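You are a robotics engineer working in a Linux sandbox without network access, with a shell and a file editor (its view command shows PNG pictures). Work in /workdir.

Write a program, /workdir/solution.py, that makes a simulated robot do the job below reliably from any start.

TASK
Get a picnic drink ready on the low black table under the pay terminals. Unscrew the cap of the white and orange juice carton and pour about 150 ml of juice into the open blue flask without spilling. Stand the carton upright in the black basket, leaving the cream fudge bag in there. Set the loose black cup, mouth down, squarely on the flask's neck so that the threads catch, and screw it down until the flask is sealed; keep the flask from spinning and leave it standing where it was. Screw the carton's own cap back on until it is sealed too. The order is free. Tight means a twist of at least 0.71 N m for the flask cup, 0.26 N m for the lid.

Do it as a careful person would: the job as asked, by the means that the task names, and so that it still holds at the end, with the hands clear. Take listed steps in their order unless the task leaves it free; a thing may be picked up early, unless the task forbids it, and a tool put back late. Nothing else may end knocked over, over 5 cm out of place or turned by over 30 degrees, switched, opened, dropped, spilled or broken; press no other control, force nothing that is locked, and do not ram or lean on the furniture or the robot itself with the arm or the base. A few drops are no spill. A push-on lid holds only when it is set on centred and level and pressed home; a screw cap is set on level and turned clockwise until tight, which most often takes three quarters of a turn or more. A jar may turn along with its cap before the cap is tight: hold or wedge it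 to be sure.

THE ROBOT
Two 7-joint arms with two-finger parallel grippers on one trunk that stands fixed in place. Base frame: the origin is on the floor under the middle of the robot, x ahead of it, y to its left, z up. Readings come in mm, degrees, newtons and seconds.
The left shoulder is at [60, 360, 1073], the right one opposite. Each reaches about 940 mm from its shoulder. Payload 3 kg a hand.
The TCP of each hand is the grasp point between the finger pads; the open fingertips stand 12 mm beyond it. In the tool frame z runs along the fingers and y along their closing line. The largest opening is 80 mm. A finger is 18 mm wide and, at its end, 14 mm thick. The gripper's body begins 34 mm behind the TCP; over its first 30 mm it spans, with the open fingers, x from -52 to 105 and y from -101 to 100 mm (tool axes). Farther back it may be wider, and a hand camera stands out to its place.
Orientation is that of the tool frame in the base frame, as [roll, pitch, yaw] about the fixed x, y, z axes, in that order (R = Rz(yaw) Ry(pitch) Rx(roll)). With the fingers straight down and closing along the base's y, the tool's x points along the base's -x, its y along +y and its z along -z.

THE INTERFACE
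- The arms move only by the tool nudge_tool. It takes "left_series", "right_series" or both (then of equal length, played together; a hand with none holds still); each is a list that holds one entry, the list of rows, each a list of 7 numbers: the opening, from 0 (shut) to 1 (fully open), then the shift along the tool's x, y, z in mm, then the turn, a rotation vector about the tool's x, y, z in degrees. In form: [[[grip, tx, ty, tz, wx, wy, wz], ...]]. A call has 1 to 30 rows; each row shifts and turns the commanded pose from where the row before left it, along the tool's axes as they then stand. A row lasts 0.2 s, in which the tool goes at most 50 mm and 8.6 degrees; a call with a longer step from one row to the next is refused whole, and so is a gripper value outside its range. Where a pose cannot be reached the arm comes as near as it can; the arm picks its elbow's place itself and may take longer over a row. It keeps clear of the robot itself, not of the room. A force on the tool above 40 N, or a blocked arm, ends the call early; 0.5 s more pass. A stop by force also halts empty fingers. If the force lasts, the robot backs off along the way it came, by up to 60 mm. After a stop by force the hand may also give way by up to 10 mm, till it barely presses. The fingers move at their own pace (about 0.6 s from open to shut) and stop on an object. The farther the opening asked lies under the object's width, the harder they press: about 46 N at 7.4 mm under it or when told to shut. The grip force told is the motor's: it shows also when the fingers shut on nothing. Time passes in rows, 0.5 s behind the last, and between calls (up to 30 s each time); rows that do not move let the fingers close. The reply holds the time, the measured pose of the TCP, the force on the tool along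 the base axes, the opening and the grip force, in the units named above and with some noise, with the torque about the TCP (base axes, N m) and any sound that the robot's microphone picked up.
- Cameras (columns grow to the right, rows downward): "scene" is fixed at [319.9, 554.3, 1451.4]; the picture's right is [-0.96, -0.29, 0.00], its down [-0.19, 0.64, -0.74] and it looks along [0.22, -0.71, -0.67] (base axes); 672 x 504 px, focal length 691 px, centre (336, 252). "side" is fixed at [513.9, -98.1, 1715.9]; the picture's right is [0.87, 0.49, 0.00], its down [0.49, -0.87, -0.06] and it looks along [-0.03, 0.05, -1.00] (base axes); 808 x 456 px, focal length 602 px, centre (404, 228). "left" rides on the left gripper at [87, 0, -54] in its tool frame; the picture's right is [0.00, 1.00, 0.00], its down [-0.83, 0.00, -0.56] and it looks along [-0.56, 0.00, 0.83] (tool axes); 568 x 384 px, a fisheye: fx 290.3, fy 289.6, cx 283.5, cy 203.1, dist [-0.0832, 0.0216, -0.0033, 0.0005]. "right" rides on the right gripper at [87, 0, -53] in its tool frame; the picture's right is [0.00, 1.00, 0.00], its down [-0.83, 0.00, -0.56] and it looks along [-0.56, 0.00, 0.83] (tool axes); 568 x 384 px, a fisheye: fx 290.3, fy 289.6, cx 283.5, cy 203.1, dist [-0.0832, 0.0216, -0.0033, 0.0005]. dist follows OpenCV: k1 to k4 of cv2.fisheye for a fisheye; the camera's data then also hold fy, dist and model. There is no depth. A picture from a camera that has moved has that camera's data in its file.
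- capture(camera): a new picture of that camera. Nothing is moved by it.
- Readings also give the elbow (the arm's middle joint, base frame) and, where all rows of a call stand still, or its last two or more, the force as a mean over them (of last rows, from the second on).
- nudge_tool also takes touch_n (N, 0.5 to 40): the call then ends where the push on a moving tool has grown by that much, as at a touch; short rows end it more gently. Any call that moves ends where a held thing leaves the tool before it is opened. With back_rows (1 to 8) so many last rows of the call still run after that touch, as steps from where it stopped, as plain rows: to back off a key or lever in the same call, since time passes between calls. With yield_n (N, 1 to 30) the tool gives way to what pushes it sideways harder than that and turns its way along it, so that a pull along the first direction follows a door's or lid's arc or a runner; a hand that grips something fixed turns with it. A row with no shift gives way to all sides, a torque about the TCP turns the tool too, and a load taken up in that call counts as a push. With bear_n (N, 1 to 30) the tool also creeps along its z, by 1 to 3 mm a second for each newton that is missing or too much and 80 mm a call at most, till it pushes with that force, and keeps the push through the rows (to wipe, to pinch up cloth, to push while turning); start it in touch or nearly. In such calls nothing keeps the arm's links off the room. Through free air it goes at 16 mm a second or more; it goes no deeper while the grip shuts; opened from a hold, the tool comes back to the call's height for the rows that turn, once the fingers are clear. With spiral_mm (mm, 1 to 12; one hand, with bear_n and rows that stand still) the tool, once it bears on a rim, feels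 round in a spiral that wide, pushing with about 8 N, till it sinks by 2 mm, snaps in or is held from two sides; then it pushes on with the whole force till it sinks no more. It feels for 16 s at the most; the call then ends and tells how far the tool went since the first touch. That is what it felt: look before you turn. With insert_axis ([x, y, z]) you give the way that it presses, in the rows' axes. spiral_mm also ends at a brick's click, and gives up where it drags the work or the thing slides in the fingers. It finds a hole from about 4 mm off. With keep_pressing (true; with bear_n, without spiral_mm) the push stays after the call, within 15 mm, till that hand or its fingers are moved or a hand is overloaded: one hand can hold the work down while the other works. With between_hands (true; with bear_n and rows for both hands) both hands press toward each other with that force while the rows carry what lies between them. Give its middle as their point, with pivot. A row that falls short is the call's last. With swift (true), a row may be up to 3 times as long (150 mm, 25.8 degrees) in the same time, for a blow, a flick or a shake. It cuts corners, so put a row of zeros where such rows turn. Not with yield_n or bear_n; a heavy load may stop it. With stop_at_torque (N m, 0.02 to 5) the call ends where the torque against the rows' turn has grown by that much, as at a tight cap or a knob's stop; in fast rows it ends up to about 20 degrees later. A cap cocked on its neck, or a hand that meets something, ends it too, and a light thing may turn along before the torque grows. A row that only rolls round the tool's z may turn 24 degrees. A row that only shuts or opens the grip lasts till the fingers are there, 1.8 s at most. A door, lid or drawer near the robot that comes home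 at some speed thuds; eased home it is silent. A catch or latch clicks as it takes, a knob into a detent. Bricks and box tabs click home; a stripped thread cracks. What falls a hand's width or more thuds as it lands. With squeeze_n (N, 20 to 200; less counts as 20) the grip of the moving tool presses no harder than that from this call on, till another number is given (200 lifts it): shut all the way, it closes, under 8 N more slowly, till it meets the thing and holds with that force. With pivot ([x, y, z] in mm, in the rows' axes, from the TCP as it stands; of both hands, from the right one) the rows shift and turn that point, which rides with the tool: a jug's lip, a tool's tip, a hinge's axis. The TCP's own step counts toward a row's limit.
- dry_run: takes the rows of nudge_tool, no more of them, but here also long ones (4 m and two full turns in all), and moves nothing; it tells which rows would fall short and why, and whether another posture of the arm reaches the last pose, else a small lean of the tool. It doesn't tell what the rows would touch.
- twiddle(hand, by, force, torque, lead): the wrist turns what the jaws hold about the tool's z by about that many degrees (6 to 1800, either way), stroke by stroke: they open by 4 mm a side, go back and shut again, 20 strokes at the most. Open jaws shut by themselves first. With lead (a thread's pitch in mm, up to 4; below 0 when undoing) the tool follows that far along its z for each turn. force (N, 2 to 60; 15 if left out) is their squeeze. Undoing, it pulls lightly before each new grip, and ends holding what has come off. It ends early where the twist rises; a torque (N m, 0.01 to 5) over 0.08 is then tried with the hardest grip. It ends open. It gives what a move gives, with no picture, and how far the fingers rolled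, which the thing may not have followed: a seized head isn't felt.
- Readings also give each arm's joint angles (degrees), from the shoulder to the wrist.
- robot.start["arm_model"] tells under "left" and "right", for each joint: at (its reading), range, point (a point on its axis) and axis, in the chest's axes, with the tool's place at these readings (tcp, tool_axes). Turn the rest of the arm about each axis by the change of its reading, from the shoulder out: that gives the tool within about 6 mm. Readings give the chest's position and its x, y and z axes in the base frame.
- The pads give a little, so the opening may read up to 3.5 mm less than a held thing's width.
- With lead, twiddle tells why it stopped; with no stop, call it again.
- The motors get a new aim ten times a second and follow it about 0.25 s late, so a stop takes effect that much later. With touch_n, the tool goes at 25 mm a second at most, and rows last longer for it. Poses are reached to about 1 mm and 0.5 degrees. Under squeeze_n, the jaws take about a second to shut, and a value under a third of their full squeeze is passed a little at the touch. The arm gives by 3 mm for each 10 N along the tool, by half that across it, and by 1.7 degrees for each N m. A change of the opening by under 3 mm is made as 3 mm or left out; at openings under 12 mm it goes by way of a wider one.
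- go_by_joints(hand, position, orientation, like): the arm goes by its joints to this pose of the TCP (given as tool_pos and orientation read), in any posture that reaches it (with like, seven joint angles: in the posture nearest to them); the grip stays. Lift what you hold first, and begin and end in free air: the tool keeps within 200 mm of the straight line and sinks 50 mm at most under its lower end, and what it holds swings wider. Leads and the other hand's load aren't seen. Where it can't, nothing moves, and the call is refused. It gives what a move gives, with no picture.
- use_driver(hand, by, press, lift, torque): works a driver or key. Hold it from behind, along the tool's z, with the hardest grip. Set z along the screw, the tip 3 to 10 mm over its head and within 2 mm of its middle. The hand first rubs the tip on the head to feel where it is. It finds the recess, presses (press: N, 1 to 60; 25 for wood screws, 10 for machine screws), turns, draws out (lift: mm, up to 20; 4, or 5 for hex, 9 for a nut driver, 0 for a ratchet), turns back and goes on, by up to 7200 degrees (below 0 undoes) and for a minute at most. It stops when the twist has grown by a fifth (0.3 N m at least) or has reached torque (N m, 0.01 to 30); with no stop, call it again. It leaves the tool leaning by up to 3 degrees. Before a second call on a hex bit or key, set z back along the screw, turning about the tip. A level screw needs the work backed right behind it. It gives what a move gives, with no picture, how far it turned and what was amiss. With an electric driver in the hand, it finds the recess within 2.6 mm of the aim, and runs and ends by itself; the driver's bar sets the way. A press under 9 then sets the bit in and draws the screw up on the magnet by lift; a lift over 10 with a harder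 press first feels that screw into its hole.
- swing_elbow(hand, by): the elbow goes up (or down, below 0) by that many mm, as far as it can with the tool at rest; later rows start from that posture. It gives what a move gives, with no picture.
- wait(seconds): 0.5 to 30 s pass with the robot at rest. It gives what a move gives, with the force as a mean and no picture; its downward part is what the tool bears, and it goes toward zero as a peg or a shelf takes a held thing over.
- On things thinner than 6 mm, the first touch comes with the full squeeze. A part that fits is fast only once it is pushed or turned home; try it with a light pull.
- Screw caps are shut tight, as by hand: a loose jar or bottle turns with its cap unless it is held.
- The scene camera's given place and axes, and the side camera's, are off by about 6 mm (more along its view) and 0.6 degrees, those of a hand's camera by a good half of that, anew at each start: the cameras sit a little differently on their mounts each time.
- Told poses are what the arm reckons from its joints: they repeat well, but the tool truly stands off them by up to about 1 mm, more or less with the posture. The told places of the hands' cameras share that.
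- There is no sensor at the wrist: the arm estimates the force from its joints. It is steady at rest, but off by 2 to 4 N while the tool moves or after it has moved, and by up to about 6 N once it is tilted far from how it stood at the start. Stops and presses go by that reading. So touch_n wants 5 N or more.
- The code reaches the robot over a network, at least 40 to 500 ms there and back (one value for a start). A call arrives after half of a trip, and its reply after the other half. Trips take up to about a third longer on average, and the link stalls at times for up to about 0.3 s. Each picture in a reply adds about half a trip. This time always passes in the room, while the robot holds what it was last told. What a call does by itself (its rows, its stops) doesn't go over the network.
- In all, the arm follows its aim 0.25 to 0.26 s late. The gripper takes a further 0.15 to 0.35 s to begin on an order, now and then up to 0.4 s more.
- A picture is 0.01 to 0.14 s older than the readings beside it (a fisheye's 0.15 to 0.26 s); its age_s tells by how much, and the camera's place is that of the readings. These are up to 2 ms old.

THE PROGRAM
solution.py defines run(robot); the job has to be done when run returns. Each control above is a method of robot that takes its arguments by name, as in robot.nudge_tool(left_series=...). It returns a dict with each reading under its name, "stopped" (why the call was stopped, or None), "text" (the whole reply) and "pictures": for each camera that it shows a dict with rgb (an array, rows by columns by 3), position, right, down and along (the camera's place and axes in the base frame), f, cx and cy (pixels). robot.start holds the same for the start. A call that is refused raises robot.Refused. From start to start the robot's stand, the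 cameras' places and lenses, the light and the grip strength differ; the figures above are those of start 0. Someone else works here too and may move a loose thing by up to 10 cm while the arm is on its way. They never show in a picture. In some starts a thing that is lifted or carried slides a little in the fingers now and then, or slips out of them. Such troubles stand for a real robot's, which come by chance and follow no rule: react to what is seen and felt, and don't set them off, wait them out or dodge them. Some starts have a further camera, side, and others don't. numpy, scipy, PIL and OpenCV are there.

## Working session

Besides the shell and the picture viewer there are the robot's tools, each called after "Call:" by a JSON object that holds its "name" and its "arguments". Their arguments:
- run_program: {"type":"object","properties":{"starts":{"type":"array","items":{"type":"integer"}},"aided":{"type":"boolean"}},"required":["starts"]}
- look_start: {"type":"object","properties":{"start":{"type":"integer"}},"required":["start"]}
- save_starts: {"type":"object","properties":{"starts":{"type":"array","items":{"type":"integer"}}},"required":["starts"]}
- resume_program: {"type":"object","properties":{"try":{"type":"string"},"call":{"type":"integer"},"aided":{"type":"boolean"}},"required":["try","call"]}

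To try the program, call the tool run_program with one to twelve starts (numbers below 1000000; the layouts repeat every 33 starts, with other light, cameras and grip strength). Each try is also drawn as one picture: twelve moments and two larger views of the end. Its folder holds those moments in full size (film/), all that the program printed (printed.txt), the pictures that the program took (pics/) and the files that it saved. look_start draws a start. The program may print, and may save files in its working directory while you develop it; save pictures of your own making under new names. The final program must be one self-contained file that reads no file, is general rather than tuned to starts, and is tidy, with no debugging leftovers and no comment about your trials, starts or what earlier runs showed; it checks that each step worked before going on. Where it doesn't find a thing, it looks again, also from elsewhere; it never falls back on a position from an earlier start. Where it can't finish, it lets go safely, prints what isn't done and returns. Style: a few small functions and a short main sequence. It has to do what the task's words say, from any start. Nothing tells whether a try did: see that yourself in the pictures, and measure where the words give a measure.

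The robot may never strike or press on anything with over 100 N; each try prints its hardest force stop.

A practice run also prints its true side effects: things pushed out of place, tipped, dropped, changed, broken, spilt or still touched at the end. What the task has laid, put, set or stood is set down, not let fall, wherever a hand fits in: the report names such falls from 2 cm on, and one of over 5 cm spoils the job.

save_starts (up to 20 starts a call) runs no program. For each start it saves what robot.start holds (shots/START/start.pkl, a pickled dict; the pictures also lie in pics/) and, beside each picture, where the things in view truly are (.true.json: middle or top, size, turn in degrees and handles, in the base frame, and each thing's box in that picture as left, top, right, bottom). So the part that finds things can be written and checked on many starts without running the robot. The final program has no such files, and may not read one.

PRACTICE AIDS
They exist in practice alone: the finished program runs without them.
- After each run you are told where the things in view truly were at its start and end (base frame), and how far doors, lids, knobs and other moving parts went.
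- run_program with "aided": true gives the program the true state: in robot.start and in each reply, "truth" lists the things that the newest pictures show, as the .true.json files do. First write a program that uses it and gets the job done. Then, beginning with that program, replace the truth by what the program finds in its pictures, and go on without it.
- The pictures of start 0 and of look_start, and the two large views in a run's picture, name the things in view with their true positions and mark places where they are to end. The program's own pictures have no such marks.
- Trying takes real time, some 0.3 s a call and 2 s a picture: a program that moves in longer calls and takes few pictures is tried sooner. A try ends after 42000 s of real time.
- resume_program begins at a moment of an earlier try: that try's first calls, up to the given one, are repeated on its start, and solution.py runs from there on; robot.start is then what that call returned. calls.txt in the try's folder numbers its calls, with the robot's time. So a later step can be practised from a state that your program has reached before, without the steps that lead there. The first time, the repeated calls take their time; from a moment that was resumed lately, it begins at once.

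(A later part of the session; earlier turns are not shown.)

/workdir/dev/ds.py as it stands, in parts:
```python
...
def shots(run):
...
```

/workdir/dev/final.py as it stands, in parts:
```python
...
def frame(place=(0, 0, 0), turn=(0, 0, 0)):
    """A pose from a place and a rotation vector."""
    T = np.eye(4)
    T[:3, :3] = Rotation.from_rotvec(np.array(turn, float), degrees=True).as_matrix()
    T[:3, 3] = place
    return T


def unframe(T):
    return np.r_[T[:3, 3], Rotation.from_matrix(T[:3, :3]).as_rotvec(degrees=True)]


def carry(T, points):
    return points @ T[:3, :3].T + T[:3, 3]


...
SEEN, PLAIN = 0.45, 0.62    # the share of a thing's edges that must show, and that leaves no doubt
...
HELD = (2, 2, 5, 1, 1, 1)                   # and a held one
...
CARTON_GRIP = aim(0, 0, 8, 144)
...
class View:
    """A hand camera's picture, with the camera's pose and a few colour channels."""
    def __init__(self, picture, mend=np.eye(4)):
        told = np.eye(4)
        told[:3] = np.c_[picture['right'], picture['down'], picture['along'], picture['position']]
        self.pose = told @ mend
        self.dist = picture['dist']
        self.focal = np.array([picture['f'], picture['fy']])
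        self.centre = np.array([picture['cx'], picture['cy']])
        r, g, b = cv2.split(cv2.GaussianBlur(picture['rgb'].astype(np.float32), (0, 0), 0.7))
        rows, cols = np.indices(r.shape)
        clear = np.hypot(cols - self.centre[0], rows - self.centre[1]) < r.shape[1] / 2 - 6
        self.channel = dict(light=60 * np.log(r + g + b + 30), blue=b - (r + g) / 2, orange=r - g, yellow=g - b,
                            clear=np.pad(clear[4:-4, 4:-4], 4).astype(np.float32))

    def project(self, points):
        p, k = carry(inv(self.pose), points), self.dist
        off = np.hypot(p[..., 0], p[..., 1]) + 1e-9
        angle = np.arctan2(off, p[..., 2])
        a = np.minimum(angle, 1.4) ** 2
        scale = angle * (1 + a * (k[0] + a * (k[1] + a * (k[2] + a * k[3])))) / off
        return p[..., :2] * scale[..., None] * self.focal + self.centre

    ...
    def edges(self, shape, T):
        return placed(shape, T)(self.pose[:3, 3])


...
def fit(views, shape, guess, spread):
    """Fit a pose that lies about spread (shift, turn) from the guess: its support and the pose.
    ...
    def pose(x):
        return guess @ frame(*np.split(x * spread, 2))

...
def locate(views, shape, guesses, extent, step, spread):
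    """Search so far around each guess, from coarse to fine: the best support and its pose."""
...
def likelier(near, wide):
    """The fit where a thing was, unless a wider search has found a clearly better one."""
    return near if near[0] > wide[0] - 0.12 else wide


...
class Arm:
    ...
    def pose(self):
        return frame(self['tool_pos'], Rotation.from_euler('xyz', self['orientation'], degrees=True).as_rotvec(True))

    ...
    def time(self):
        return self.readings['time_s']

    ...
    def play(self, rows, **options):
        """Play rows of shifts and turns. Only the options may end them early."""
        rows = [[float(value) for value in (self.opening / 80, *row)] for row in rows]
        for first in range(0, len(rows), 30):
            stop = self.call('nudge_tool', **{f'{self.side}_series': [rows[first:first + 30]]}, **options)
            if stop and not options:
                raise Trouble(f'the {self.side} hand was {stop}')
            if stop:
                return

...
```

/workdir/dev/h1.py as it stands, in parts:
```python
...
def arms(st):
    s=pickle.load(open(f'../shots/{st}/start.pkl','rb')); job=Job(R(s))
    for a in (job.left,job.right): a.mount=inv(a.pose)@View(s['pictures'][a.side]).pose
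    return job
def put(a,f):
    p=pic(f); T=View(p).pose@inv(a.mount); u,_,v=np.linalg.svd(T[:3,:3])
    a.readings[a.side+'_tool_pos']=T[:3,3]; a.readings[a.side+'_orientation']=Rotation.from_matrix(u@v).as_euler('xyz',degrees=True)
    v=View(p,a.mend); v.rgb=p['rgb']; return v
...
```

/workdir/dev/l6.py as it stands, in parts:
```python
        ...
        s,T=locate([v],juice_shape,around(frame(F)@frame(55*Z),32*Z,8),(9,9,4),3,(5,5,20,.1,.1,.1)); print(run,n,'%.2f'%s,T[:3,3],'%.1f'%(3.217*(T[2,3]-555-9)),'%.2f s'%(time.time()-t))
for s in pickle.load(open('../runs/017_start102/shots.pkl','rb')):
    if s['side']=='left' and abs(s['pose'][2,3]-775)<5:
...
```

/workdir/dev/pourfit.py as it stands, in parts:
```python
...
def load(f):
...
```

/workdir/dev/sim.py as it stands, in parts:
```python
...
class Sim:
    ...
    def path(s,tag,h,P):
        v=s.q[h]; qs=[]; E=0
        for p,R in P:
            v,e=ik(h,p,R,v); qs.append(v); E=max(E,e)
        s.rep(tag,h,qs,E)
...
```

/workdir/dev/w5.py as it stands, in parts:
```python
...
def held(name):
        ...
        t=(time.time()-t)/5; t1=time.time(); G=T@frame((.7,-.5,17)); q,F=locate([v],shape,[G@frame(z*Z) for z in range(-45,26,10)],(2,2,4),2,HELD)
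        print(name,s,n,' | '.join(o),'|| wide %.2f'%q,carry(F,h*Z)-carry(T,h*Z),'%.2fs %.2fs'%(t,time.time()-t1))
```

View /workdir/dev/n1.png

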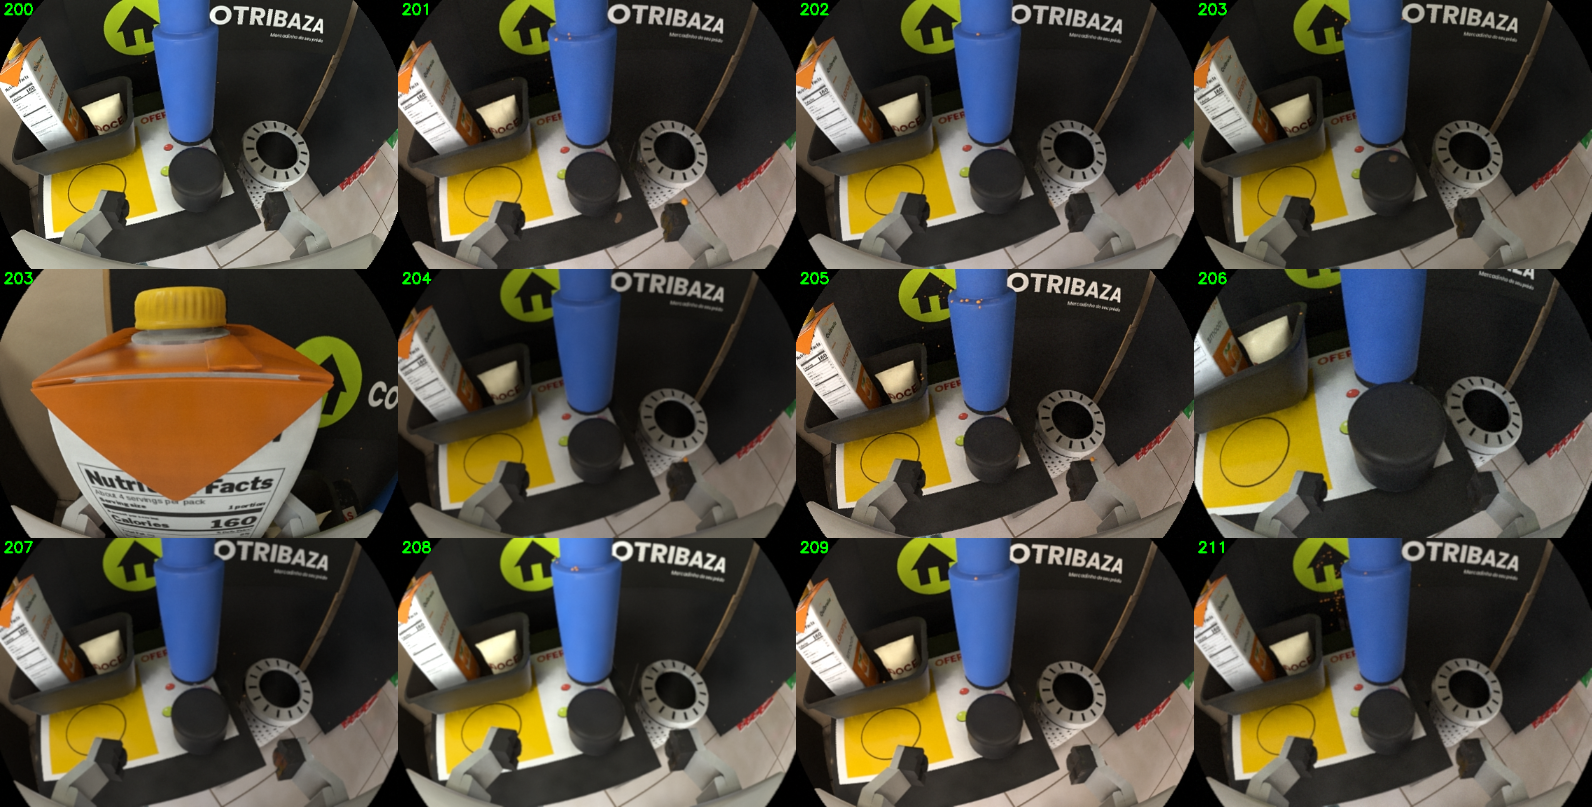

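```bash
cd /workdir/dev; cat > h3.py <<'P'
from h1 import *
ims=[]
for st in range(200,212):
    if st==210: continue
    job=arms(st); a=job.right
    fs=[f for f in sorted(glob.glob(f'../runs/022_start{st}/pics/*_right.png')) if (p:=json.load(open(f[:-4]+'.json'))['position'])[0]>615 and p[2]<820]
    for f in fs+(['../runs/026_start203/pics/214_right.png'] if st==203 else []):
        v=put(a,f); held=a.pose@inv(CARTON_GRIP)
        n=fit([v],carton_shape,held,HELD)
        w=locate([v],carton_shape,[held@frame(u*Z) for u in range(-90,31,10)],(2,2,4),2,HELD)
        ww=locate([v],carton_shape,[held@frame(u*Z,(0,p,y)) for u in range(-10,11,10) for p in(-3,0,3) for y in (-3,0,3)],(6,2,4),2,(5,5,5,3,3,3))
        top=lambda T:carry(inv(a.pose)@T,233*Z)
        print(st,f[-13:],a.pose[:3,3],'%.2f'%n[0],top(n[1]),'%.2f'%w[0],top(w[1]),'%.2f'%ww[0],top(ww[1]),unframe(inv(held)@ww[1])[3:], carry(ww[1],233*Z))
        im=v.rgb[...,::-1].copy(); cv2.putText(im,str(st),(5,20),0,.7,(0,255,0),2); ims.append(cv2.resize(im,None,fx=.7,fy=.7))
cv2.imwrite('n1.png',np.vstack([np.hstack(ims[i:i+4]) for i in (0,4,8)]))
P
python3 -W ignore h3.py; for s in 200 201 202 203 204 205 206 207 208 209 211; do awk -v s=$s '{d=$2-p; p=$2; L[NR]=sprintf("%s(%.1f)", substr($4,1,2), d); if($4=="twiddle") k=NR} END{printf "%s: ",s; for(i=k-19;i<=k+3;i++) printf "%s ",L[i]; print ""}' ../runs/022_start$s/calls.txt; done;  sed -n '/STEP stand_carton/,/STEP set_cup/p' ../runs/024_start210/log.txt | grep -v "^      T\|TEXT" | cut -c1-200 | sed 's/nudge_tool//; s/_series//'
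```

```text
200 217_right.png [689.4  73.2 701.6] 0.62 [89.9 -0.4  8.3] 0.64 [89.9 -0.4  8.3] 0.78 [89.9 -0.5  8.3] [-0.3 -1.   0.4] [697.6  72.4 791.5]
201 205_right.png [688.4  28.  702. ] 0.76 [90.3  0.4  5.4] 0.78 [90.3  0.4  5.4] 0.79 [90.3  0.3  5.4] [ 0.2 -0.1 -0.2] [693.7  27.  792.3]
202 209_right.png [690.5 129.1 703.2] 0.81 [89.5 -0.3  8.4] 0.82 [89.5 -0.3  8.4] 0.84 [89.5 -0.2  8.4] [-0.2 -0.2 -0.9] [698.6 127.7 792.7]
203 210_right.png [691.8  72.1 701.8] 0.53 [90.4  2.1  7.7] 0.68 [90.5 -0.9  5.3] 0.76 [90.5 -0.9  5.2] [-0.5 -0.6  1.1] [696.9  72.  792.3]
203 214_right.png [691.5  71.7 709.5] 0.13 [87.5 -0.8  7.7] 0.38 [83.7 -0.8  9.1] 0.68 [83.6 -0.3 10.2] [-0.   2.6  0.3] [701.3  70.4 793.2]
204 173_right.png [691.8  27.4 702.7] 0.69 [90.5  0.8 10. ] 0.66 [90.5  0.7 10. ] 0.78 [90.5  0.8 10.1] [ 0.2  1.9 -0.4] [701.3  25.2 793.3]
205 230_right.png [690.  125.4 703.5] 0.59 [90.5  1.   8.4] 0.85 [90.5  0.6  3.2] 0.84 [90.5  0.6  3.1] [ 0.3 -0.9 -0.2] [693.5 125.9 794. ]
206 227_right.png [692.3  69.  703.6] 0.66 [90.   1.4  6.3] 0.71 [90.   1.3  6.4] 0.73 [89.9  1.4  6.5] [ 0.5  1.  -0.9] [698.3  67.  793.6]
207 216_right.png [689.9  28.6 704.2] 0.66 [89.7 -1.  12.3] 0.62 [89.7 -0.9 12.3] 0.69 [89.6 -1.1 12.5] [-0.8  1.8 -2.3] [702.4  27.6 793.8]
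208 203_right.png [692.8 129.4 703.3] 0.77 [89.5  0.3  7.4] 0.78 [89.5  0.3  7.4] 0.78 [89.5  0.3  7.4] [-0.1 -0.2  0.3] [700.  127.9 792.8]
209 211_right.png [692.9  77.7 703.2] 0.42 [89.4 -0.1  8. ] 0.41 [89.4  0.3  3.5] 0.64 [89.4  1.   1.6] [ 0.5 -0.3  0.1] [694.4  76.9 792.6]
211 210_right.png [692.7 126.5 702.2] 0.75 [89.7  0.8  8.1] 0.75 [89.7  0.8  8.1] 0.78 [89.7  0.8  8.1] [ 0.3 -0.1  0. ] [700.3 124.2 791.9]
200: nu(2.0) ca(0.2) nu(7.0) nu(6.7) nu(4.8) nu(1.4) nu(1.2) nu(1.9) go(2.2) nu(1.1) ca(0.3) nu(2.0) ca(0.3) nu(1.9) ca(0.2) nu(1.3) ca(0.3) nu(2.5) nu(17.0) tw(27.8) nu(1.0) nu(1.9) ca(0.3) 
201: nu(2.2) nu(2.0) ca(0.2) nu(6.8) nu(6.7) nu(4.6) nu(1.3) nu(1.1) nu(1.6) go(2.0) nu(1.1) ca(0.2) nu(1.9) ca(0.2) nu(1.7) ca(0.2) nu(1.2) ca(0.2) nu(2.4) tw(28.2) nu(0.9) nu(1.9) ca(0.2) 
202: nu(2.4) nu(2.1) ca(0.3) nu(7.0) nu(6.8) nu(4.9) nu(1.5) nu(1.2) nu(1.8) go(2.4) nu(1.3) ca(0.3) nu(2.1) ca(0.3) nu(1.9) ca(0.4) nu(1.4) ca(0.3) nu(2.6) tw(46.7) nu(1.0) nu(2.0) ca(0.3) 
203: nu(1.9) ca(0.3) nu(6.8) nu(6.8) nu(4.6) nu(1.3) nu(1.2) nu(1.8) go(2.0) nu(1.1) ca(0.2) nu(2.0) ca(0.2) nu(1.8) ca(0.3) nu(1.2) ca(0.2) nu(2.6) nu(5.1) tw(28.2) nu(0.9) nu(2.0) ca(0.2) 
204: nu(2.4) nu(1.9) ca(0.2) nu(7.0) nu(6.7) nu(4.0) nu(1.1) nu(1.4) nu(1.9) go(2.2) nu(1.2) ca(0.2) nu(2.0) ca(0.3) nu(1.8) ca(0.3) nu(1.2) ca(0.2) nu(2.7) tw(27.9) nu(0.9) nu(2.0) ca(0.2) 
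205: nu(1.9) nu(1.8) ca(0.1) nu(6.6) nu(6.6) nu(4.7) nu(2.1) nu(1.3) nu(1.6) go(2.3) nu(0.9) ca(0.1) nu(1.7) ca(0.1) nu(1.5) ca(0.1) nu(1.0) ca(0.1) nu(2.2) tw(27.6) nu(0.8) nu(1.8) ca(0.0) 
206: nu(2.0) ca(0.3) nu(7.0) nu(6.7) nu(4.7) nu(1.4) nu(1.1) nu(2.2) go(2.2) nu(1.2) ca(0.3) nu(2.0) ca(0.3) nu(1.9) ca(0.3) nu(1.3) ca(0.2) nu(2.5) nu(17.0) tw(35.6) nu(1.0) nu(2.0) ca(0.2) 
207: nu(2.0) ca(0.4) nu(7.1) nu(6.8) nu(4.9) nu(1.4) nu(1.3) nu(1.8) go(2.3) nu(1.3) ca(0.3) nu(2.1) ca(0.4) nu(1.9) ca(0.3) nu(1.5) ca(0.3) nu(2.6) nu(17.1) tw(26.8) nu(1.0) nu(2.0) ca(0.4) 
208: nu(1.8) ca(0.1) nu(6.6) nu(6.6) nu(4.5) nu(1.2) nu(1.0) nu(1.6) go(2.3) nu(1.0) ca(0.1) nu(1.7) ca(0.1) nu(1.5) ca(0.1) nu(1.1) ca(0.1) nu(2.2) nu(16.8) tw(26.9) nu(0.8) nu(1.8) ca(0.1) 
209: nu(2.1) nu(1.8) ca(0.1) nu(6.6) nu(6.6) nu(4.6) nu(1.0) nu(1.3) nu(1.6) go(2.0) nu(1.0) ca(0.1) nu(1.7) ca(0.1) nu(1.5) ca(0.1) nu(1.0) ca(0.1) nu(2.2) tw(28.1) nu(0.8) nu(1.7) ca(0.1) 
211: nu(2.3) nu(1.8) ca(0.2) nu(6.7) nu(6.7) nu(4.8) nu(1.2) nu(1.0) nu(1.7) go(2.4) nu(1.0) ca(0.2) nu(1.8) ca(0.2) nu(1.6) ca(0.2) nu(1.1) ca(0.2) nu(2.3) tw(27.4) nu(0.9) nu(1.8) ca(0.2) 
== STEP stand_carton
#138 t=281.3 w=4136 l  {'left': 2} -> [592.7, 320.5, 929.3] tilt 89.9 gw 25.9 gf 53.5 F [-1.8, 0.0, 0.9] Mz 0.0 -0.01 
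#139 t=281.3 w=4137 l capture {'camera': 'left'} -> [592.7, 320.5, 929.3] tilt 89.9 gw 25.9 gf 53.5 F [-1.8, 0.0, 0.9] Mz 0.0 -0.01 
   track lid_shape support 0.83 foot [591.2, 314.7, 917.5] moved [-0.0, -1.0, -1.8] z [10.0, 41.2, 90.6]
   locate basket_shape 1 support 0.76 foot [693.7, 5.3, 555.3] yaw 75.69 z [0.0, -0.0, 100.0] moved 0.97
   locate basket_shape 45 support 0.76 foot [693.7, 5.3, 555.3] yaw 75.76 z [-0.0, -0.0, 100.0] moved 0.94
#140 t=283.7 w=4144 l  {'left': 4} -> [617.2, 251.6, 878.8] tilt 90.2 gw 25.9 gf 53.4 F [-0.9, -1.3, 1.5] Mz -0.01 0.13 
#141 t=283.7 w=4147 l capture {'camera': 'left'} -> [617.2, 251.6, 878.8] tilt 90.2 gw 25.9 gf 53.4 F [-0.9, -1.3, 1.5] Mz -0.01 0.13 
   track lid_shape support 0.8 foot [615.4, 246.4, 867.2] moved [-0.2, 0.5, 0.2] z [9.8, 40.9, 90.7]
   locate basket_shape 1 support 0.78 foot [693.4, 5.8, 555.3] yaw 75.68 z [-0.0, 0.1, 100.0] moved 0.62
   locate basket_shape 45 support 0.78 foot [693.4, 5.8, 555.3] yaw 75.69 z [-0.0, 0.1, 100.0] moved 0.6
#142 t=286.3 w=4154 l  {'left': 4} -> [592.5, 320.9, 929.2] tilt 89.8 gw 25.9 gf 53.2 F [0.1, -0.1, 3.1] Mz -0.02 0.11 
#143 t=288.3 w=4160 r  {'right': 6} -> [689.0, 29.4, 846.4] tilt 0.0 gw 65.5 gf 26.2 F [3.5, 1.3, -4.8] Mz 0.08 -0.17 
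#144 t=288.3 w=4162 r capture {'camera': 'right'} -> [689.0, 29.4, 846.4] tilt 0.0 gw 65.5 gf 26.2 F [3.5, 1.3, -4.8] Mz 0.08 -0.17 
   track carton_shape support 0.78 foot [700.6, 27.5, 697.9] moved [1.5, 0.4, 0.5] z [-0.7, -0.0, 100.0]
#145 t=295.5 w=4183 r  {'right': 30, 'touch_n': 6} -> [689.2, 28.7, 793.8] tilt 0.1 gw 65.5 gf 25.3 F [4.0, 0.2, -4.5] Mz 0.07 0.16 
#146 t=302.3 w=4204 r  {'right': 30, 'touch_n': 6} -> [689.1, 28.8, 738.7] tilt 0.1 gw 65.5 gf 25.7 F [4.7, 0.5, -4.2] Mz 0.06 0.1 
#147 t=307.1 w=4220 r  {'right': 22, 'touch_n': 6} -> [688.9, 28.4, 708.1] tilt 0.0 gw 65.5 gf 26.2 F [4.1, 2.4, -6.0] Mz 0.07 -0.27 STOP stopped in row 20 (right hand): the force on 
#148 t=308.4 w=4225 r  {'right': 1} -> [689.1, 28.5, 708.4] tilt 0.3 gw 80.0 gf 0.0 F [4.0, 2.1, -3.3] Mz 0.06 -0.27 
== STEP close_carton
#149 t=309.6 w=4228 r  {'right': 2} -> [691.4, 27.6, 703.1] tilt 0.1 gw 80.0 gf 0.1 F [3.8, 0.9, -1.6] Mz 0.06 -0.14 
#150 t=311.6 w=4233 r  {'right': 1, 'squeeze_n': 28} -> [691.4, 27.5, 703.3] tilt 0.3 gw 65.7 gf 26.5 F [3.5, 1.0, -1.9] Mz 0.07 -0.18 
#151 t=313.7 w=4242 l go_by_joints {'hand': 'left', 'position': [699.0, 26.0, 882.0], 'orientation': [180.0, -0.0, 110.0], 'like': [25, 38, -2, 103, 2, 42, -33]} -> [698.9, 26.3, 881.4] tilt 90.2 gw 2
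#152 t=314.9 w=4245 l  {'left': 2} -> [699.1, 26.3, 881.5] tilt 89.8 gw 25.9 gf 53.3 F [0.4, -1.4, 2.1] Mz -0.11 -0.14 
#153 t=314.9 w=4247 l capture {'camera': 'left'} -> [699.1, 26.3, 881.5] tilt 89.8 gw 25.9 gf 53.3 F [0.4, -1.4, 2.1] Mz -0.11 -0.14 
   track lid_shape support 0.82 foot [698.6, 26.6, 868.6] moved [-0.1, -0.2, -0.0] z [0.6, 0.1, 100.0]
   locate spout_shape 1 support 0.87 foot [698.5, 25.6, 558.0] yaw -10.19 z [-0.0, 0.1, 100.0] moved 1.86
   locate spout_shape 27 support 0.87 foot [698.4, 25.5, 558.1] yaw -10.13 z [-0.0, 0.1, 100.0] moved 1.88
#154 t=317.2 w=4254 l  {'left': 3} -> [697.8, 26.3, 837.9] tilt 89.9 gw 25.9 gf 53.4 F [-0.3, -2.2, 3.3] Mz -0.15 -0.11 
#155 t=317.2 w=4256 l capture {'camera': 'left'} -> [697.8, 26.3, 837.9] tilt 89.9 gw 25.9 gf 53.4 F [-0.3, -2.2, 3.3] Mz -0.15 -0.11 
   track lid_shape support 0.9 foot [697.5, 26.3, 825.2] moved [0.0, -0.4, 0.2] z [-0.7, -0.1, 100.0]
   locate spout_shape 1 support 0.85 foot [698.5, 25.1, 558.5] yaw -10.24 z [-0.0, 0.2, 100.0] moved 0.78
   locate spout_shape 27 support 0.85 foot [698.5, 25.1, 558.5] yaw -10.24 z [-0.0, 0.2, 100.0] moved 0.78
#156 t=319.3 w=4262 l  {'left': 2} -> [699.1, 25.5, 812.6] tilt 90.2 gw 25.9 gf 53.7 F [-1.7, -1.0, 2.1] Mz 0.0 -0.04 
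#157 t=319.3 w=4265 l capture {'camera': 'left'} -> [699.1, 25.5, 812.6] tilt 90.2 gw 25.9 gf 53.7 F [-1.7, -1.0, 2.1] Mz 0.0 -0.04 
   track lid_shape support 0.83 foot [698.9, 25.7, 799.5] moved [0.2, 0.2, -0.4] z [-0.2, 0.7, 100.0]
#158 t=320.8 w=4269 l  {'left': 2} -> [698.7, 24.7, 807.7] tilt 89.8 gw 25.9 gf 53.3 F [-0.5, -1.0, 1.8] Mz -0.05 -0.08 
#159 t=320.8 w=4270 l capture {'camera': 'left'} -> [698.7, 24.7, 807.7] tilt 89.8 gw 25.9 gf 53.3 F [-0.5, -1.0, 1.8] Mz -0.05 -0.08 
   track lid_shape support 0.85 foot [698.4, 24.8, 794.6] moved [-0.0, -0.1, 0.0] z [0.6, 0.1, 100.0]
#160 t=323.6 w=4279 l  {'left': 8, 'bear_n': 6} -> [699.3, 24.2, 806.4] tilt 89.8 gw 25.9 gf 53.9 F [-1.1, -1.3, 5.7] Mz -0.06 -0.07 
#161 t=333.0 w=4315 l  {'left': 5, 'bear_n': 8, 'spiral_mm': 3} -> [698.1, 28.7, 801.4] tilt 89.7 gw 25.9 gf 53.2 F [-0.4, -0.8, 5.2] Mz -0.02 -0.19 STOP stopped in row 5 (left hand):
#162 t=361.4 w=4414 l twiddle {'hand': 'left', 'by': 540, 'force': 20, 'torque': 0.42, 'lead': 3} -> [698.9, 26.6, 798.9] tilt 90.5 gw 41.3 gf 0.1 F [-0.3, -1.9, 1.5] Mz -0.15 0.12 STOP the twist at t
#163 t=362.4 w=4418 l  {'left': 1} -> [698.9, 26.6, 798.9] tilt 90.5 gw 41.3 gf 0.1 F [-0.3, -2.0, 1.5] Mz -0.14 0.14 
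#164 t=364.3 w=4425 l  {'left': 6} -> [699.4, 26.6, 889.2] tilt 90.4 gw 41.3 gf 0.1 F [0.7, 0.0, 2.1] Mz -0.07 0.08 
#165 t=364.3 w=4426 r capture {'camera': 'right'} -> [690.9, 27.5, 703.0] tilt 0.0 gw 65.7 gf 26.3 F [3.8, 0.8, -1.6] Mz -0.07 0.08 
   track carton_shape support 0.74 foot [701.6, 25.3, 559.3] moved [3.6, 0.1, -0.0] z [-2.0, 0.6, 100.0]
   locate lid_shape 1 support 0.88 foot [696.3, 26.8, 784.2] yaw -9.95 z [0.2, 0.4, 100.0] moved 0.74
#166 t=365.9 w=4431 r  {'right': 1} -> [690.9, 27.6, 703.0] tilt 0.0 gw 79.6 gf 0.0 F [4.3, 0.2, -1.0] Mz -0.06 0.09 
#167 t=367.7 w=4433 r  {'right': 5} -> [631.8, 37.9, 718.3] tilt 0.0 gw 79.6 gf 0.0 F [6.6, 0.5, -2.0] Mz -0.07 -0.08 
#168 t=370.2 w=4437 l go_by_joints {'hand': 'left', 'position': [593.0, 320.0, 929.0], 'orientation': [-155.0, -0.0, 166.0], 'like': [33, 15, -42, 126, 43, 56, -53]} -> [593.2, 321.1, 929.2] tilt 90.0
== STEP set_cup
```

View /workdir/dev/n1.png

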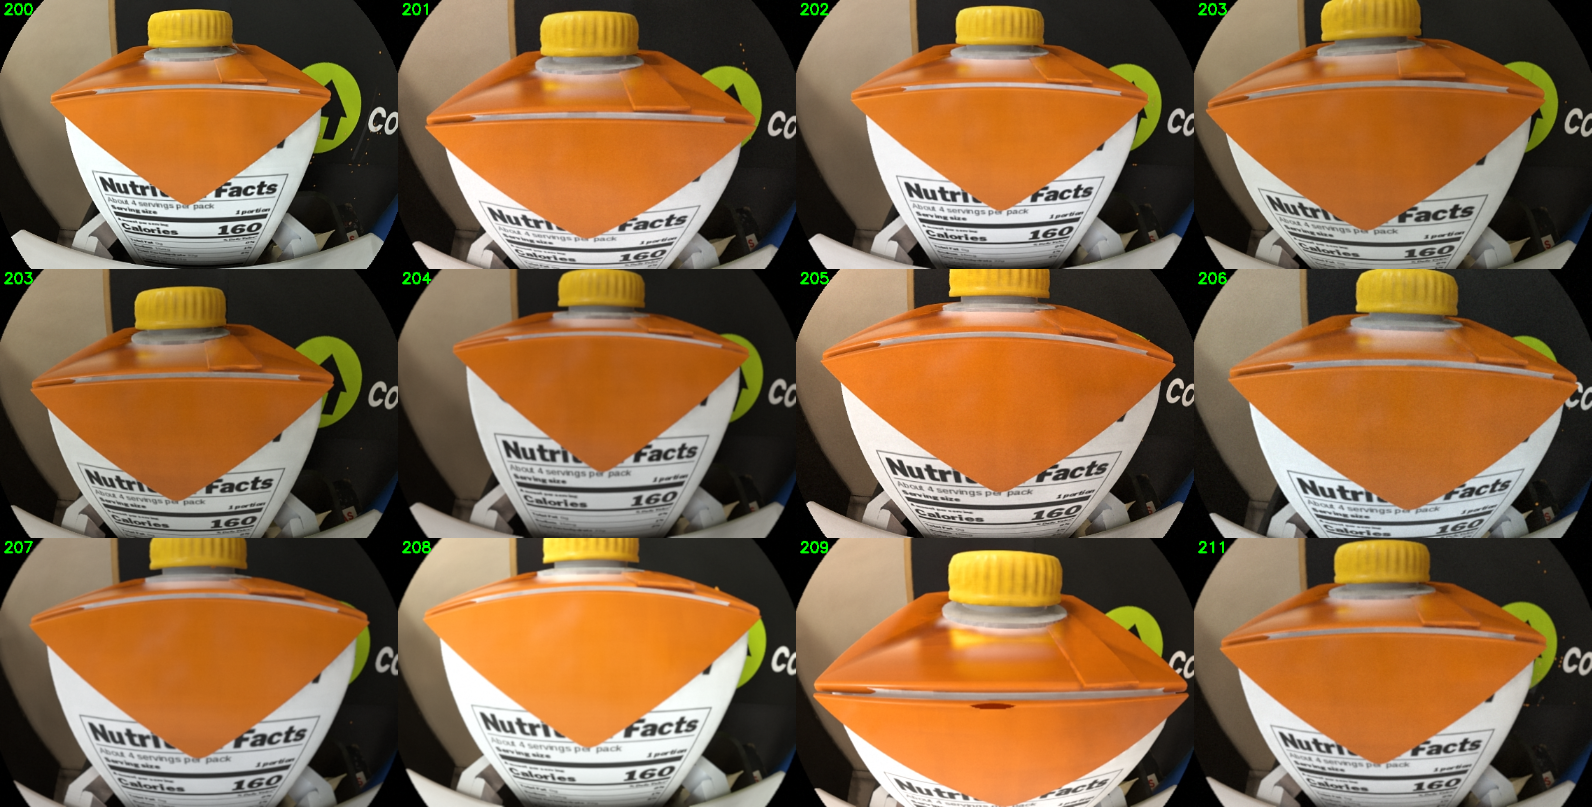

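```bash
cd /workdir/dev; cat > h4.py <<'P'
from h1 import *
import time
LOOSE=(5,5,5,3,3,3)
def track(v,pose,g,shape,h,ext,spread):
    held=pose@g; s,T=n=fit([v],shape,held,HELD); w=(0,T)
    if s<PLAIN:
        w=locate([v],shape,[held@frame(u*Z) for u in range(-90,31,10)],ext,2,spread); s,T=likelier(n,w)
    top=lambda T:carry(inv(pose)@T,h*Z)
    return n[0],w[0],top(n[1]),top(w[1]),(frame(top(T)-top(held))@g if s>SEEN else g),T is w[1] and w[0]>0
def views(run,st):
    d=f'../runs/{run}_start{st}'
    if os.path.exists(d+'/shots.pkl'):
        for s in pickle.load(open(d+'/shots.pkl','rb')):
            if s['side']=='right': yield s['n'],View(dict(s['pic'],rgb=cv2.imread(d+'/c%03d_right.png'%s['n'])[...,::-1].copy()),s['mend']),s['pose']
    else:
        a=arms(st).right
        for f in sorted(glob.glob(d+'/pics/*_right.png')): v=put(a,f); yield f[-13:-10],v,a.pose
tt=[];W=[]
for run,sts in (('022',[s for s in range(200,212) if s!=210]),('019',range(100,112)),('016',range(100,112)),('013',(18,20,21,23,24,25,26,27,28,29,30,31))):
  for st in sts:
    g=inv(CARTON_GRIP); k=0
    for n,v,pose in views(run,st):
        o=v.channel['orange'][60:330,200:370]
        if (o>25).mean()<.35: g=inv(CARTON_GRIP); continue
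        if pose[2,3]<720: g=inv(CARTON_GRIP)
        t=time.time(); ns,ws,nt,wt,g2,took=track(v,pose,g,carton_shape,233,(6,2,4),LOOSE); k+=1
        if ws: tt.append(time.time()-t); W.append((ns,ws,norm(nt-wt)))
        if took or max(ns,ws)<SEEN: print(run,st,n,'tilt %.0f'%np.degrees(np.arccos(min(1,pose[2,0]))),'near %.2f'%ns,nt,'wide %.2f'%ws,wt)
        g=g2
W=np.array(W); ok=W[:,0]>.45
print('wide searches',len(tt),'s each',np.mean(tt),'gain when near is right',np.percentile((W[:,1]-W[:,0])[ok],[50,90,99,100])*100,'distance',np.percentile(W[ok,2],[50,90,99,100]))
print(W[ok&(W[:,2]>2)]*[100,100,1])
P
time python3 -W ignore h4.py
```

```text
022 201 010 tilt 0 near 0.03 [87.9  0.9  7.1] wide 0.34 [8.5 1.5 4.3]
022 202 012 tilt 1 near 0.07 [89.2 -0.6  9.3] wide 0.34 [ 8.9 -2.3  4. ]
022 203 011 tilt 0 near 0.05 [90.2  0.6  8.3] wide 0.33 [-3.4  1.3 16. ]
022 203 210 tilt 0 near 0.53 [90.4  2.1  7.7] wide 0.76 [90.5 -0.9  5.2]
022 204 010 tilt 0 near 0.02 [89.1 -0.7  6.7] wide 0.32 [124.2  -0.2  14.4]
022 204 142 tilt 0 near 0.16 [88.7  0.7 11.8] wide 0.81 [81.   0.5 11.3]
022 204 150 tilt 1 near 0.17 [81.7  0.5 11.7] wide 0.77 [74.3  0.3 11.5]
022 205 010 tilt 0 near 0.12 [90.6 -0.4  7.5] wide 0.33 [123.6   1.1  14.5]
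022 205 032 tilt 0 near 0.07 [88.6  0.6  9.7] wide 0.81 [48.2 -0.1  9.1]
022 205 045 tilt 0 near 0.06 [89.1  0.6  8.1] wide 0.34 [8.3 4.6 4.7]
022 205 058 tilt 50 near 0.17 [87.7  0.1  8.9] wide 0.80 [82.6 -0.3  8.6]
022 205 164 tilt 0 near 0.18 [80.8  0.3  9. ] wide 0.82 [77.7  0.1  9.1]
022 205 172 tilt 55 near 0.17 [77.6  0.  10.8] wide 0.78 [64.7 -0.3 10.7]
022 205 199 tilt 0 near 0.16 [65.1  0.  10.5] wide 0.76 [58.5 -0.2 10.9]
022 205 230 tilt 1 near 0.59 [90.5  1.   8.4] wide 0.84 [90.5  0.7  3.1]
022 206 011 tilt 0 near 0.01 [88.6  0.7  8.1] wide 0.36 [ 9.2 -1.8  2. ]
022 206 015 tilt 0 near 0.39 [87.6  0.7  9.3] wide 0.73 [87.5  0.1 11.1]
022 206 164 tilt 0 near 0.17 [86.9  0.7 10.3] wide 0.70 [81.8  0.7 10.5]
022 207 011 tilt 0 near 0.01 [89.6 -0.8  7.8] wide 0.34 [ 6.3 -1.6  6.6]
022 207 166 tilt 98 near 0.41 [86.1 -0.9 10.2] wide 0.41 [86.1 -1.1 10.2]
022 208 010 tilt 0 near 0.06 [87.6  0.2  8.8] wide 0.27 [ 5.3 -1.8  8.4]
022 209 010 tilt 0 near 0.01 [89.5 -0.6  8.6] wide 0.36 [ 3.5 -4.3  7.8]
022 209 149 tilt 0 near 0.12 [80.8 -0.2 10.5] wide 0.77 [67.4  0.4 11.4]
022 209 180 tilt 0 near 0.08 [66.9 -0.4 11.2] wide 0.83 [53.8  0.2 12.5]
022 209 211 tilt 0 near 0.42 [89.4 -0.1  8. ] wide 0.62 [89.4  1.   1.6]
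022 211 010 tilt 0 near 0.02 [89.1  1.7  8.9] wide 0.36 [ 4.4 -0.9  7.1]
019 100 9 tilt 0 near 0.01 [88.5  0.1  8.3] wide 0.36 [ 9.4 -1.9  1.5]
019 101 9 tilt 0 near 0.01 [88.9 -0.3  9.5] wide 0.30 [ 1.5  2.2 11.9]
019 101 32 tilt 50 near 0.12 [87.  -0.6 10.4] wide 0.66 [80.5 -1.  10.4]
019 102 9 tilt 0 near 0.01 [90.   0.1  7.4] wide 0.34 [10.1 -4.   3.7]
019 103 9 tilt 0 near 0.06 [88.1  0.4  8.8] wide 0.33 [10.7  3.1  3.7]
019 105 9 tilt 0 near 0.02 [88.9 -0.6  8.2] wide 0.30 [-1.3  1.7 15.7]
019 106 9 tilt 0 near 0.11 [90.4  0.2  8. ] wide 0.34 [11.  -4.5  2.8]
019 106 34 tilt 55 near 0.11 [86.3 -0.6  9.9] wide 0.80 [80.6 -1.2  9.3]
019 107 9 tilt 0 near 0.11 [90.2 -0.3  8.4] wide 0.33 [12.7 -3.   1.3]
019 108 9 tilt 0 near 0.09 [86.9  0.1  8.6] wide 0.32 [ 3.3 -2.5 10.4]
019 108 12 tilt 0 near 0.51 [87.6  0.6  9.6] wide 0.76 [87.5 -0.7 10.8]
019 108 119 tilt 0 near 0.16 [86.7  0.5 12. ] wide 0.72 [76.3 -0.  11.9]
019 109 9 tilt 0 near 0.02 [89.2 -0.1  8.3] wide 0.35 [10.1 -4.2  1.1]
019 109 69 tilt 82 near 0.32 [80.1 -0.5 10.5] wide 0.66 [79.2 -0.4 10.9]
019 110 9 tilt 0 near 0.06 [88.7  0.5 10.1] wide 0.35 [10.1 -2.2  4. ]
019 111 9 tilt 0 near 0.02 [89.5 -0.2  7.4] wide 0.35 [10.9 -3.   1. ]
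016 100 9 tilt 0 near 0.01 [88.9  0.   7.5] wide 0.37 [ 9.7 -2.2  1.6]
016 101 9 tilt 0 near 0.01 [88.2  0.   9.6] wide 0.32 [10.  -4.8  3. ]
016 102 9 tilt 0 near 0.01 [89.6 -0.2  7.3] wide 0.34 [ 9.4 -3.8  4. ]
016 103 7 tilt 0 near 0.01 [87.9  0.2  8.6] wide 0.18 [12.2 -3.7  5.2]
016 103 9 tilt 0 near 0.07 [88.9  0.6  8.5] wide 0.31 [4.8 2.8 9.8]
016 105 9 tilt 0 near 0.02 [89.  -0.6  8.2] wide 0.32 [ 5.6 -1.3 10. ]
016 106 9 tilt 0 near 0.11 [90.6  0.5  7.7] wide 0.32 [10.1 -4.6  2.9]
016 106 31 tilt 50 near 0.16 [84.2 -1.   9.8] wide 0.74 [77.9 -1.3 10. ]
016 107 9 tilt 0 near 0.06 [89.   0.3  8.6] wide 0.35 [125.5   1.2  14.5]
016 108 9 tilt 0 near 0.09 [87.   0.4  8.4] wide 0.32 [ 5.1 -1.7  8.6]
016 108 34 tilt 56 near 0.11 [86.4  0.7 11.3] wide 0.68 [78.1 -0.  10.8]
016 109 9 tilt 0 near 0.01 [89.2  0.   8. ] wide 0.36 [ 6.2 -2.   6.2]
016 110 9 tilt 0 near 0.02 [88.5  0.7  9.8] wide 0.35 [11.3 -3.8  2.8]
016 111 9 tilt 0 near 0.03 [89.  -0.   8.6] wide 0.34 [10.7 -3.8  3. ]
013 18 9 tilt 0 near 0.02 [89.3 -0.9  8.5] wide 0.36 [14.5  1.4 -0.5]
013 20 9 tilt 0 near 0.11 [91.8  0.8  6.5] wide 0.32 [ 7.1 -1.8  4.3]
013 21 9 tilt 0 near 0.01 [88.8  0.6  8.9] wide 0.32 [4.7 3.8 6.7]
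013 21 40 tilt 72 near 0.08 [84.7 -0.5 10.8] wide 0.65 [82.5 -0.9 10.9]
013 23 9 tilt 0 near 0.02 [88.8  1.2  8. ] wide 0.35 [12.5 -4.2 -1.6]
013 24 9 tilt 0 near 0.02 [87.5  1.4  6.8] wide 0.34 [ 5.4 -4.4  8.3]
013 25 9 tilt 0 near 0.02 [88.8  0.1  8.1] wide 0.34 [11.1 -4.1  1.8]
013 26 31 tilt 50 near 0.16 [86.4 -0.4 10.9] wide 0.84 [80.3 -0.7 10.9]
013 27 9 tilt 0 near 0.01 [88.5 -0.2  8.1] wide 0.38 [12.  -3.9  1.3]
013 28 9 tilt 0 near 0.03 [89.4  0.4  8.1] wide 0.34 [ 4.  -1.1  9.7]
013 29 9 tilt 0 near 0.10 [89.6  1.6  8.6] wide 0.33 [8.6 4.4 3.4]
013 30 9 tilt 0 near 0.01 [88.5 -0.2  8.4] wide 0.35 [10.9 -1.   0.7]
013 30 26 tilt 0 near 0.05 [86.2  0.8  9.3] wide 0.89 [41.9  0.2  9.2]
013 30 48 tilt 55 near 0.12 [84.3  0.2  9.8] wide 0.68 [82.3 -0.   9.9]
013 31 9 tilt 0 near 0.03 [89.  -1.3  8.1] wide 0.33 [ 5.5 -1.8  6.2]
013 31 26 tilt 0 near 0.05 [87.   0.7  8. ] wide 0.71 [46.3  0.4  8.3]
013 31 46 tilt 50 near 0.15 [85.   0.3 10. ] wide 0.61 [83.4  0.2 10. ]
wide searches 438 s each 0.13965736567701922 gain when near is right [ 0.7  3.9 10.1 25. ] distance [ 0.1  0.2 11.7 14. ]
[[52.6 76.3  4. ]
 [59.2 83.6  5.3]
 [49.7 55.4 12.7]
 [59.2 61.  11.6]
 [57.9 62.2 11.4]
 [57.9 61.  11.5]
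 [59.9 62.2 11.4]
 [60.5 61.4 10.7]
 [59.9 62.2 11. ]
 [58.6 61.7  9.9]
 [59.9 61.3 10. ]
 [59.9 62.5 10. ]
 [59.9 62.5 10.1]
 [59.2 62.5 10.2]
 [57.9 61.3 10.3]
 [57.2 62.2  9.8]
 [57.2 63.   9.9]
 [54.6 61.7  9.8]
 [59.2 62.  10.1]
 [57.9 61.7 11.8]
 [57.2 62.7 10.6]
 [55.9 57.6 14. ]
 [59.2 58.8 14. ]]
real	1m36.905s
user	1m29.880s
sys	0m2.419s
```

```bash
cd /workdir/dev; sed -n '1,/^tt=/p' h4.py > h5.py; cat >> h5.py <<'P'
ims=[]
def draw(v,T,im,col):
    for pts,*_ in v.edges(carton_shape,T):
        for p in v.project(pts[:,0]): cv2.circle(im,tuple(np.round(p*1.5).astype(int)),2,col,-1)
_V=View.__init__
def _i(s,p,m=np.eye(4)): _V(s,p,m); s.rgb=p['rgb']
View.__init__=_i
for run,sts in (('022',[s for s in range(200,212) if s!=210]),('019',range(100,112)),('013',(18,20,21,23,24,25,26,27,28,29,30,31))):
  for st in sts:
    g=inv(CARTON_GRIP); k=0
    for n,v,pose in views(run,st):
        o=v.channel['orange'][60:330,200:370]
        if (o>25).mean()<.35: g=inv(CARTON_GRIP); continue
        if pose[2,3]<720: g=inv(CARTON_GRIP)
        ns,ws,nt,wt,g2,took=track(v,pose,g,carton_shape,233,(6,2,4),LOOSE)
        if ns>.45 and ws and norm(nt-wt)>7:
            o=track(v,pose,g,carton_shape,233,(2,2,4),HELD)
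            held=pose@g; w=locate([v],carton_shape,[held@frame(u*Z) for u in range(-90,31,10)],(6,2,4),2,LOOSE)
            print(run,st,n,'near %.2f'%ns,nt,'wide %.2f'%ws,wt,unframe(inv(held)@w[1])[3:],'old %.2f'%o[1],o[3]); k+=1
            if k==1:
                im=cv2.resize(v.rgb[...,::-1],None,fx=1.5,fy=1.5); draw(v,pose@g2,im,(0,255,0)); draw(v,w[1],im,(255,0,0)); ims.append(im)
        g=g2
cv2.imwrite('n1.png',np.hstack(ims[:2]))
P
time python3 -W ignore h5.py
```

```text
019 100 106 near 0.50 [83.7 -0.3  9.2] wide 0.55 [95.1 -0.1  3.4] [0.  1.  0.4] old 0.52 [83.7 -0.3  9.2]
013 28 118 near 0.56 [86.7 -0.3  9.6] wide 0.58 [98.   1.5  1.4] [-0.3  0.9 -0. ] old 0.56 [86.7 -0.3  9.6]
013 28 120 near 0.59 [86.8 -0.2  9.5] wide 0.59 [98.   1.7  1.4] [-0.3  0.9 -0. ] old 0.59 [86.8 -0.2  9.5]
real	1m2.876s
user	1m1.975s
sys	0m1.003s
```

View /workdir/dev/n1.png

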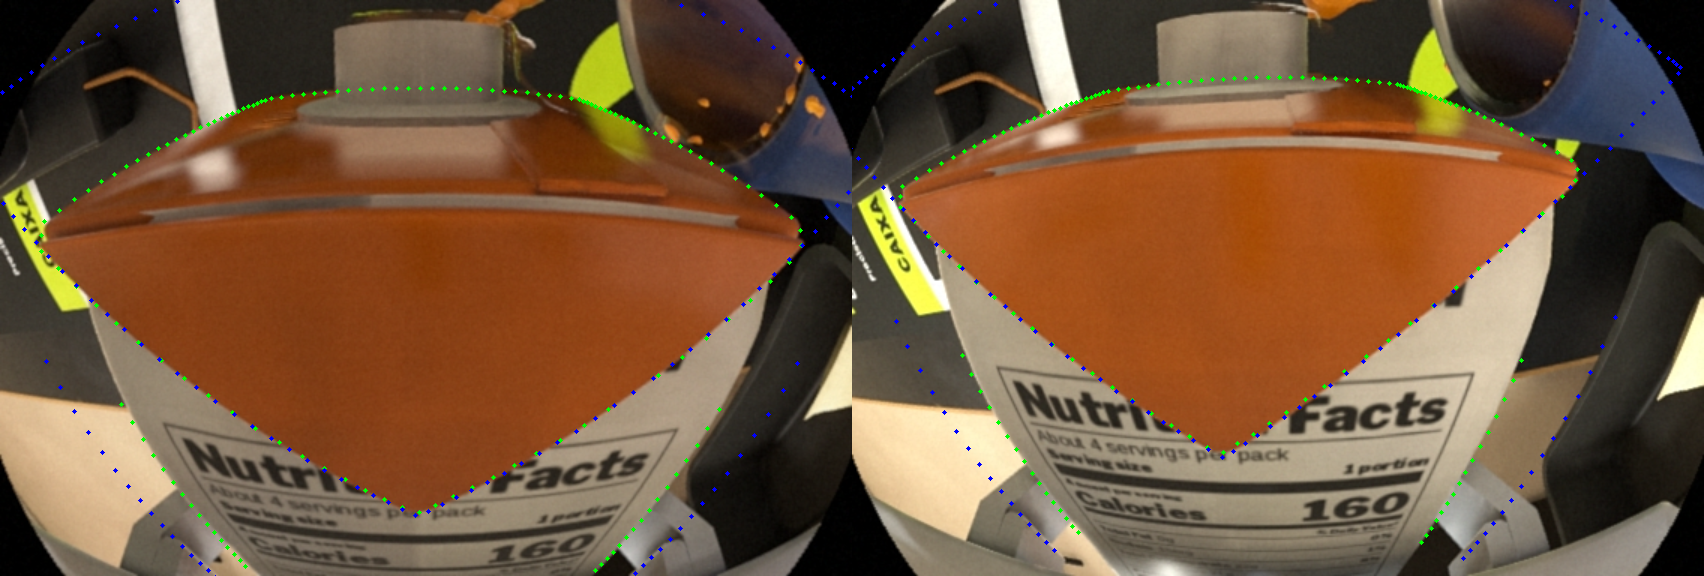

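Call:
{"name": "save_starts", "arguments": {"starts": [100,101,102,103,104,105,106,107,108,109,110,111]}}

```text
shots/100: start.pkl, pics/000_scene.true.json, pics/000_right.true.json, pics/000_left.true.json, pics/000_side.true.json
shots/101: start.pkl, pics/000_scene.true.json, pics/000_right.true.json, pics/000_left.true.json, pics/000_side.true.json
shots/102: start.pkl, pics/000_scene.true.json, pics/000_right.true.json, pics/000_left.true.json, pics/000_side.true.json
shots/103: start.pkl, pics/000_scene.true.json, pics/000_right.true.json, pics/000_left.true.json, pics/000_side.true.json
shots/104: start.pkl, pics/000_scene.true.json, pics/000_right.true.json, pics/000_left.true.json, pics/000_side.true.json
shots/105: start.pkl, pics/000_scene.true.json, pics/000_right.true.json, pics/000_left.true.json, pics/000_side.true.json
shots/106: start.pkl, pics/000_scene.true.json, pics/000_right.true.json, pics/000_left.true.json, pics/000_side.true.json
shots/107: start.pkl, pics/000_scene.true.json, pics/000_right.true.json, pics/000_left.true.json, pics/000_side.true.json
shots/108: start.pkl, pics/000_scene.true.json, pics/000_right.true.json, pics/000_left.true.json, pics/000_side.true.json
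shots/109: start.pkl, pics/000_scene.true.json, pics/000_right.true.json, pics/000_left.true.json, pics/000_side.true.json
shots/110: start.pkl, pics/000_scene.true.json, pics/000_right.true.json, pics/000_left.true.json, pics/000_side.true.json
shots/111: start.pkl, pics/000_scene.true.json, pics/000_right.true.json, pics/000_left.true.json, pics/000_side.true.json
```

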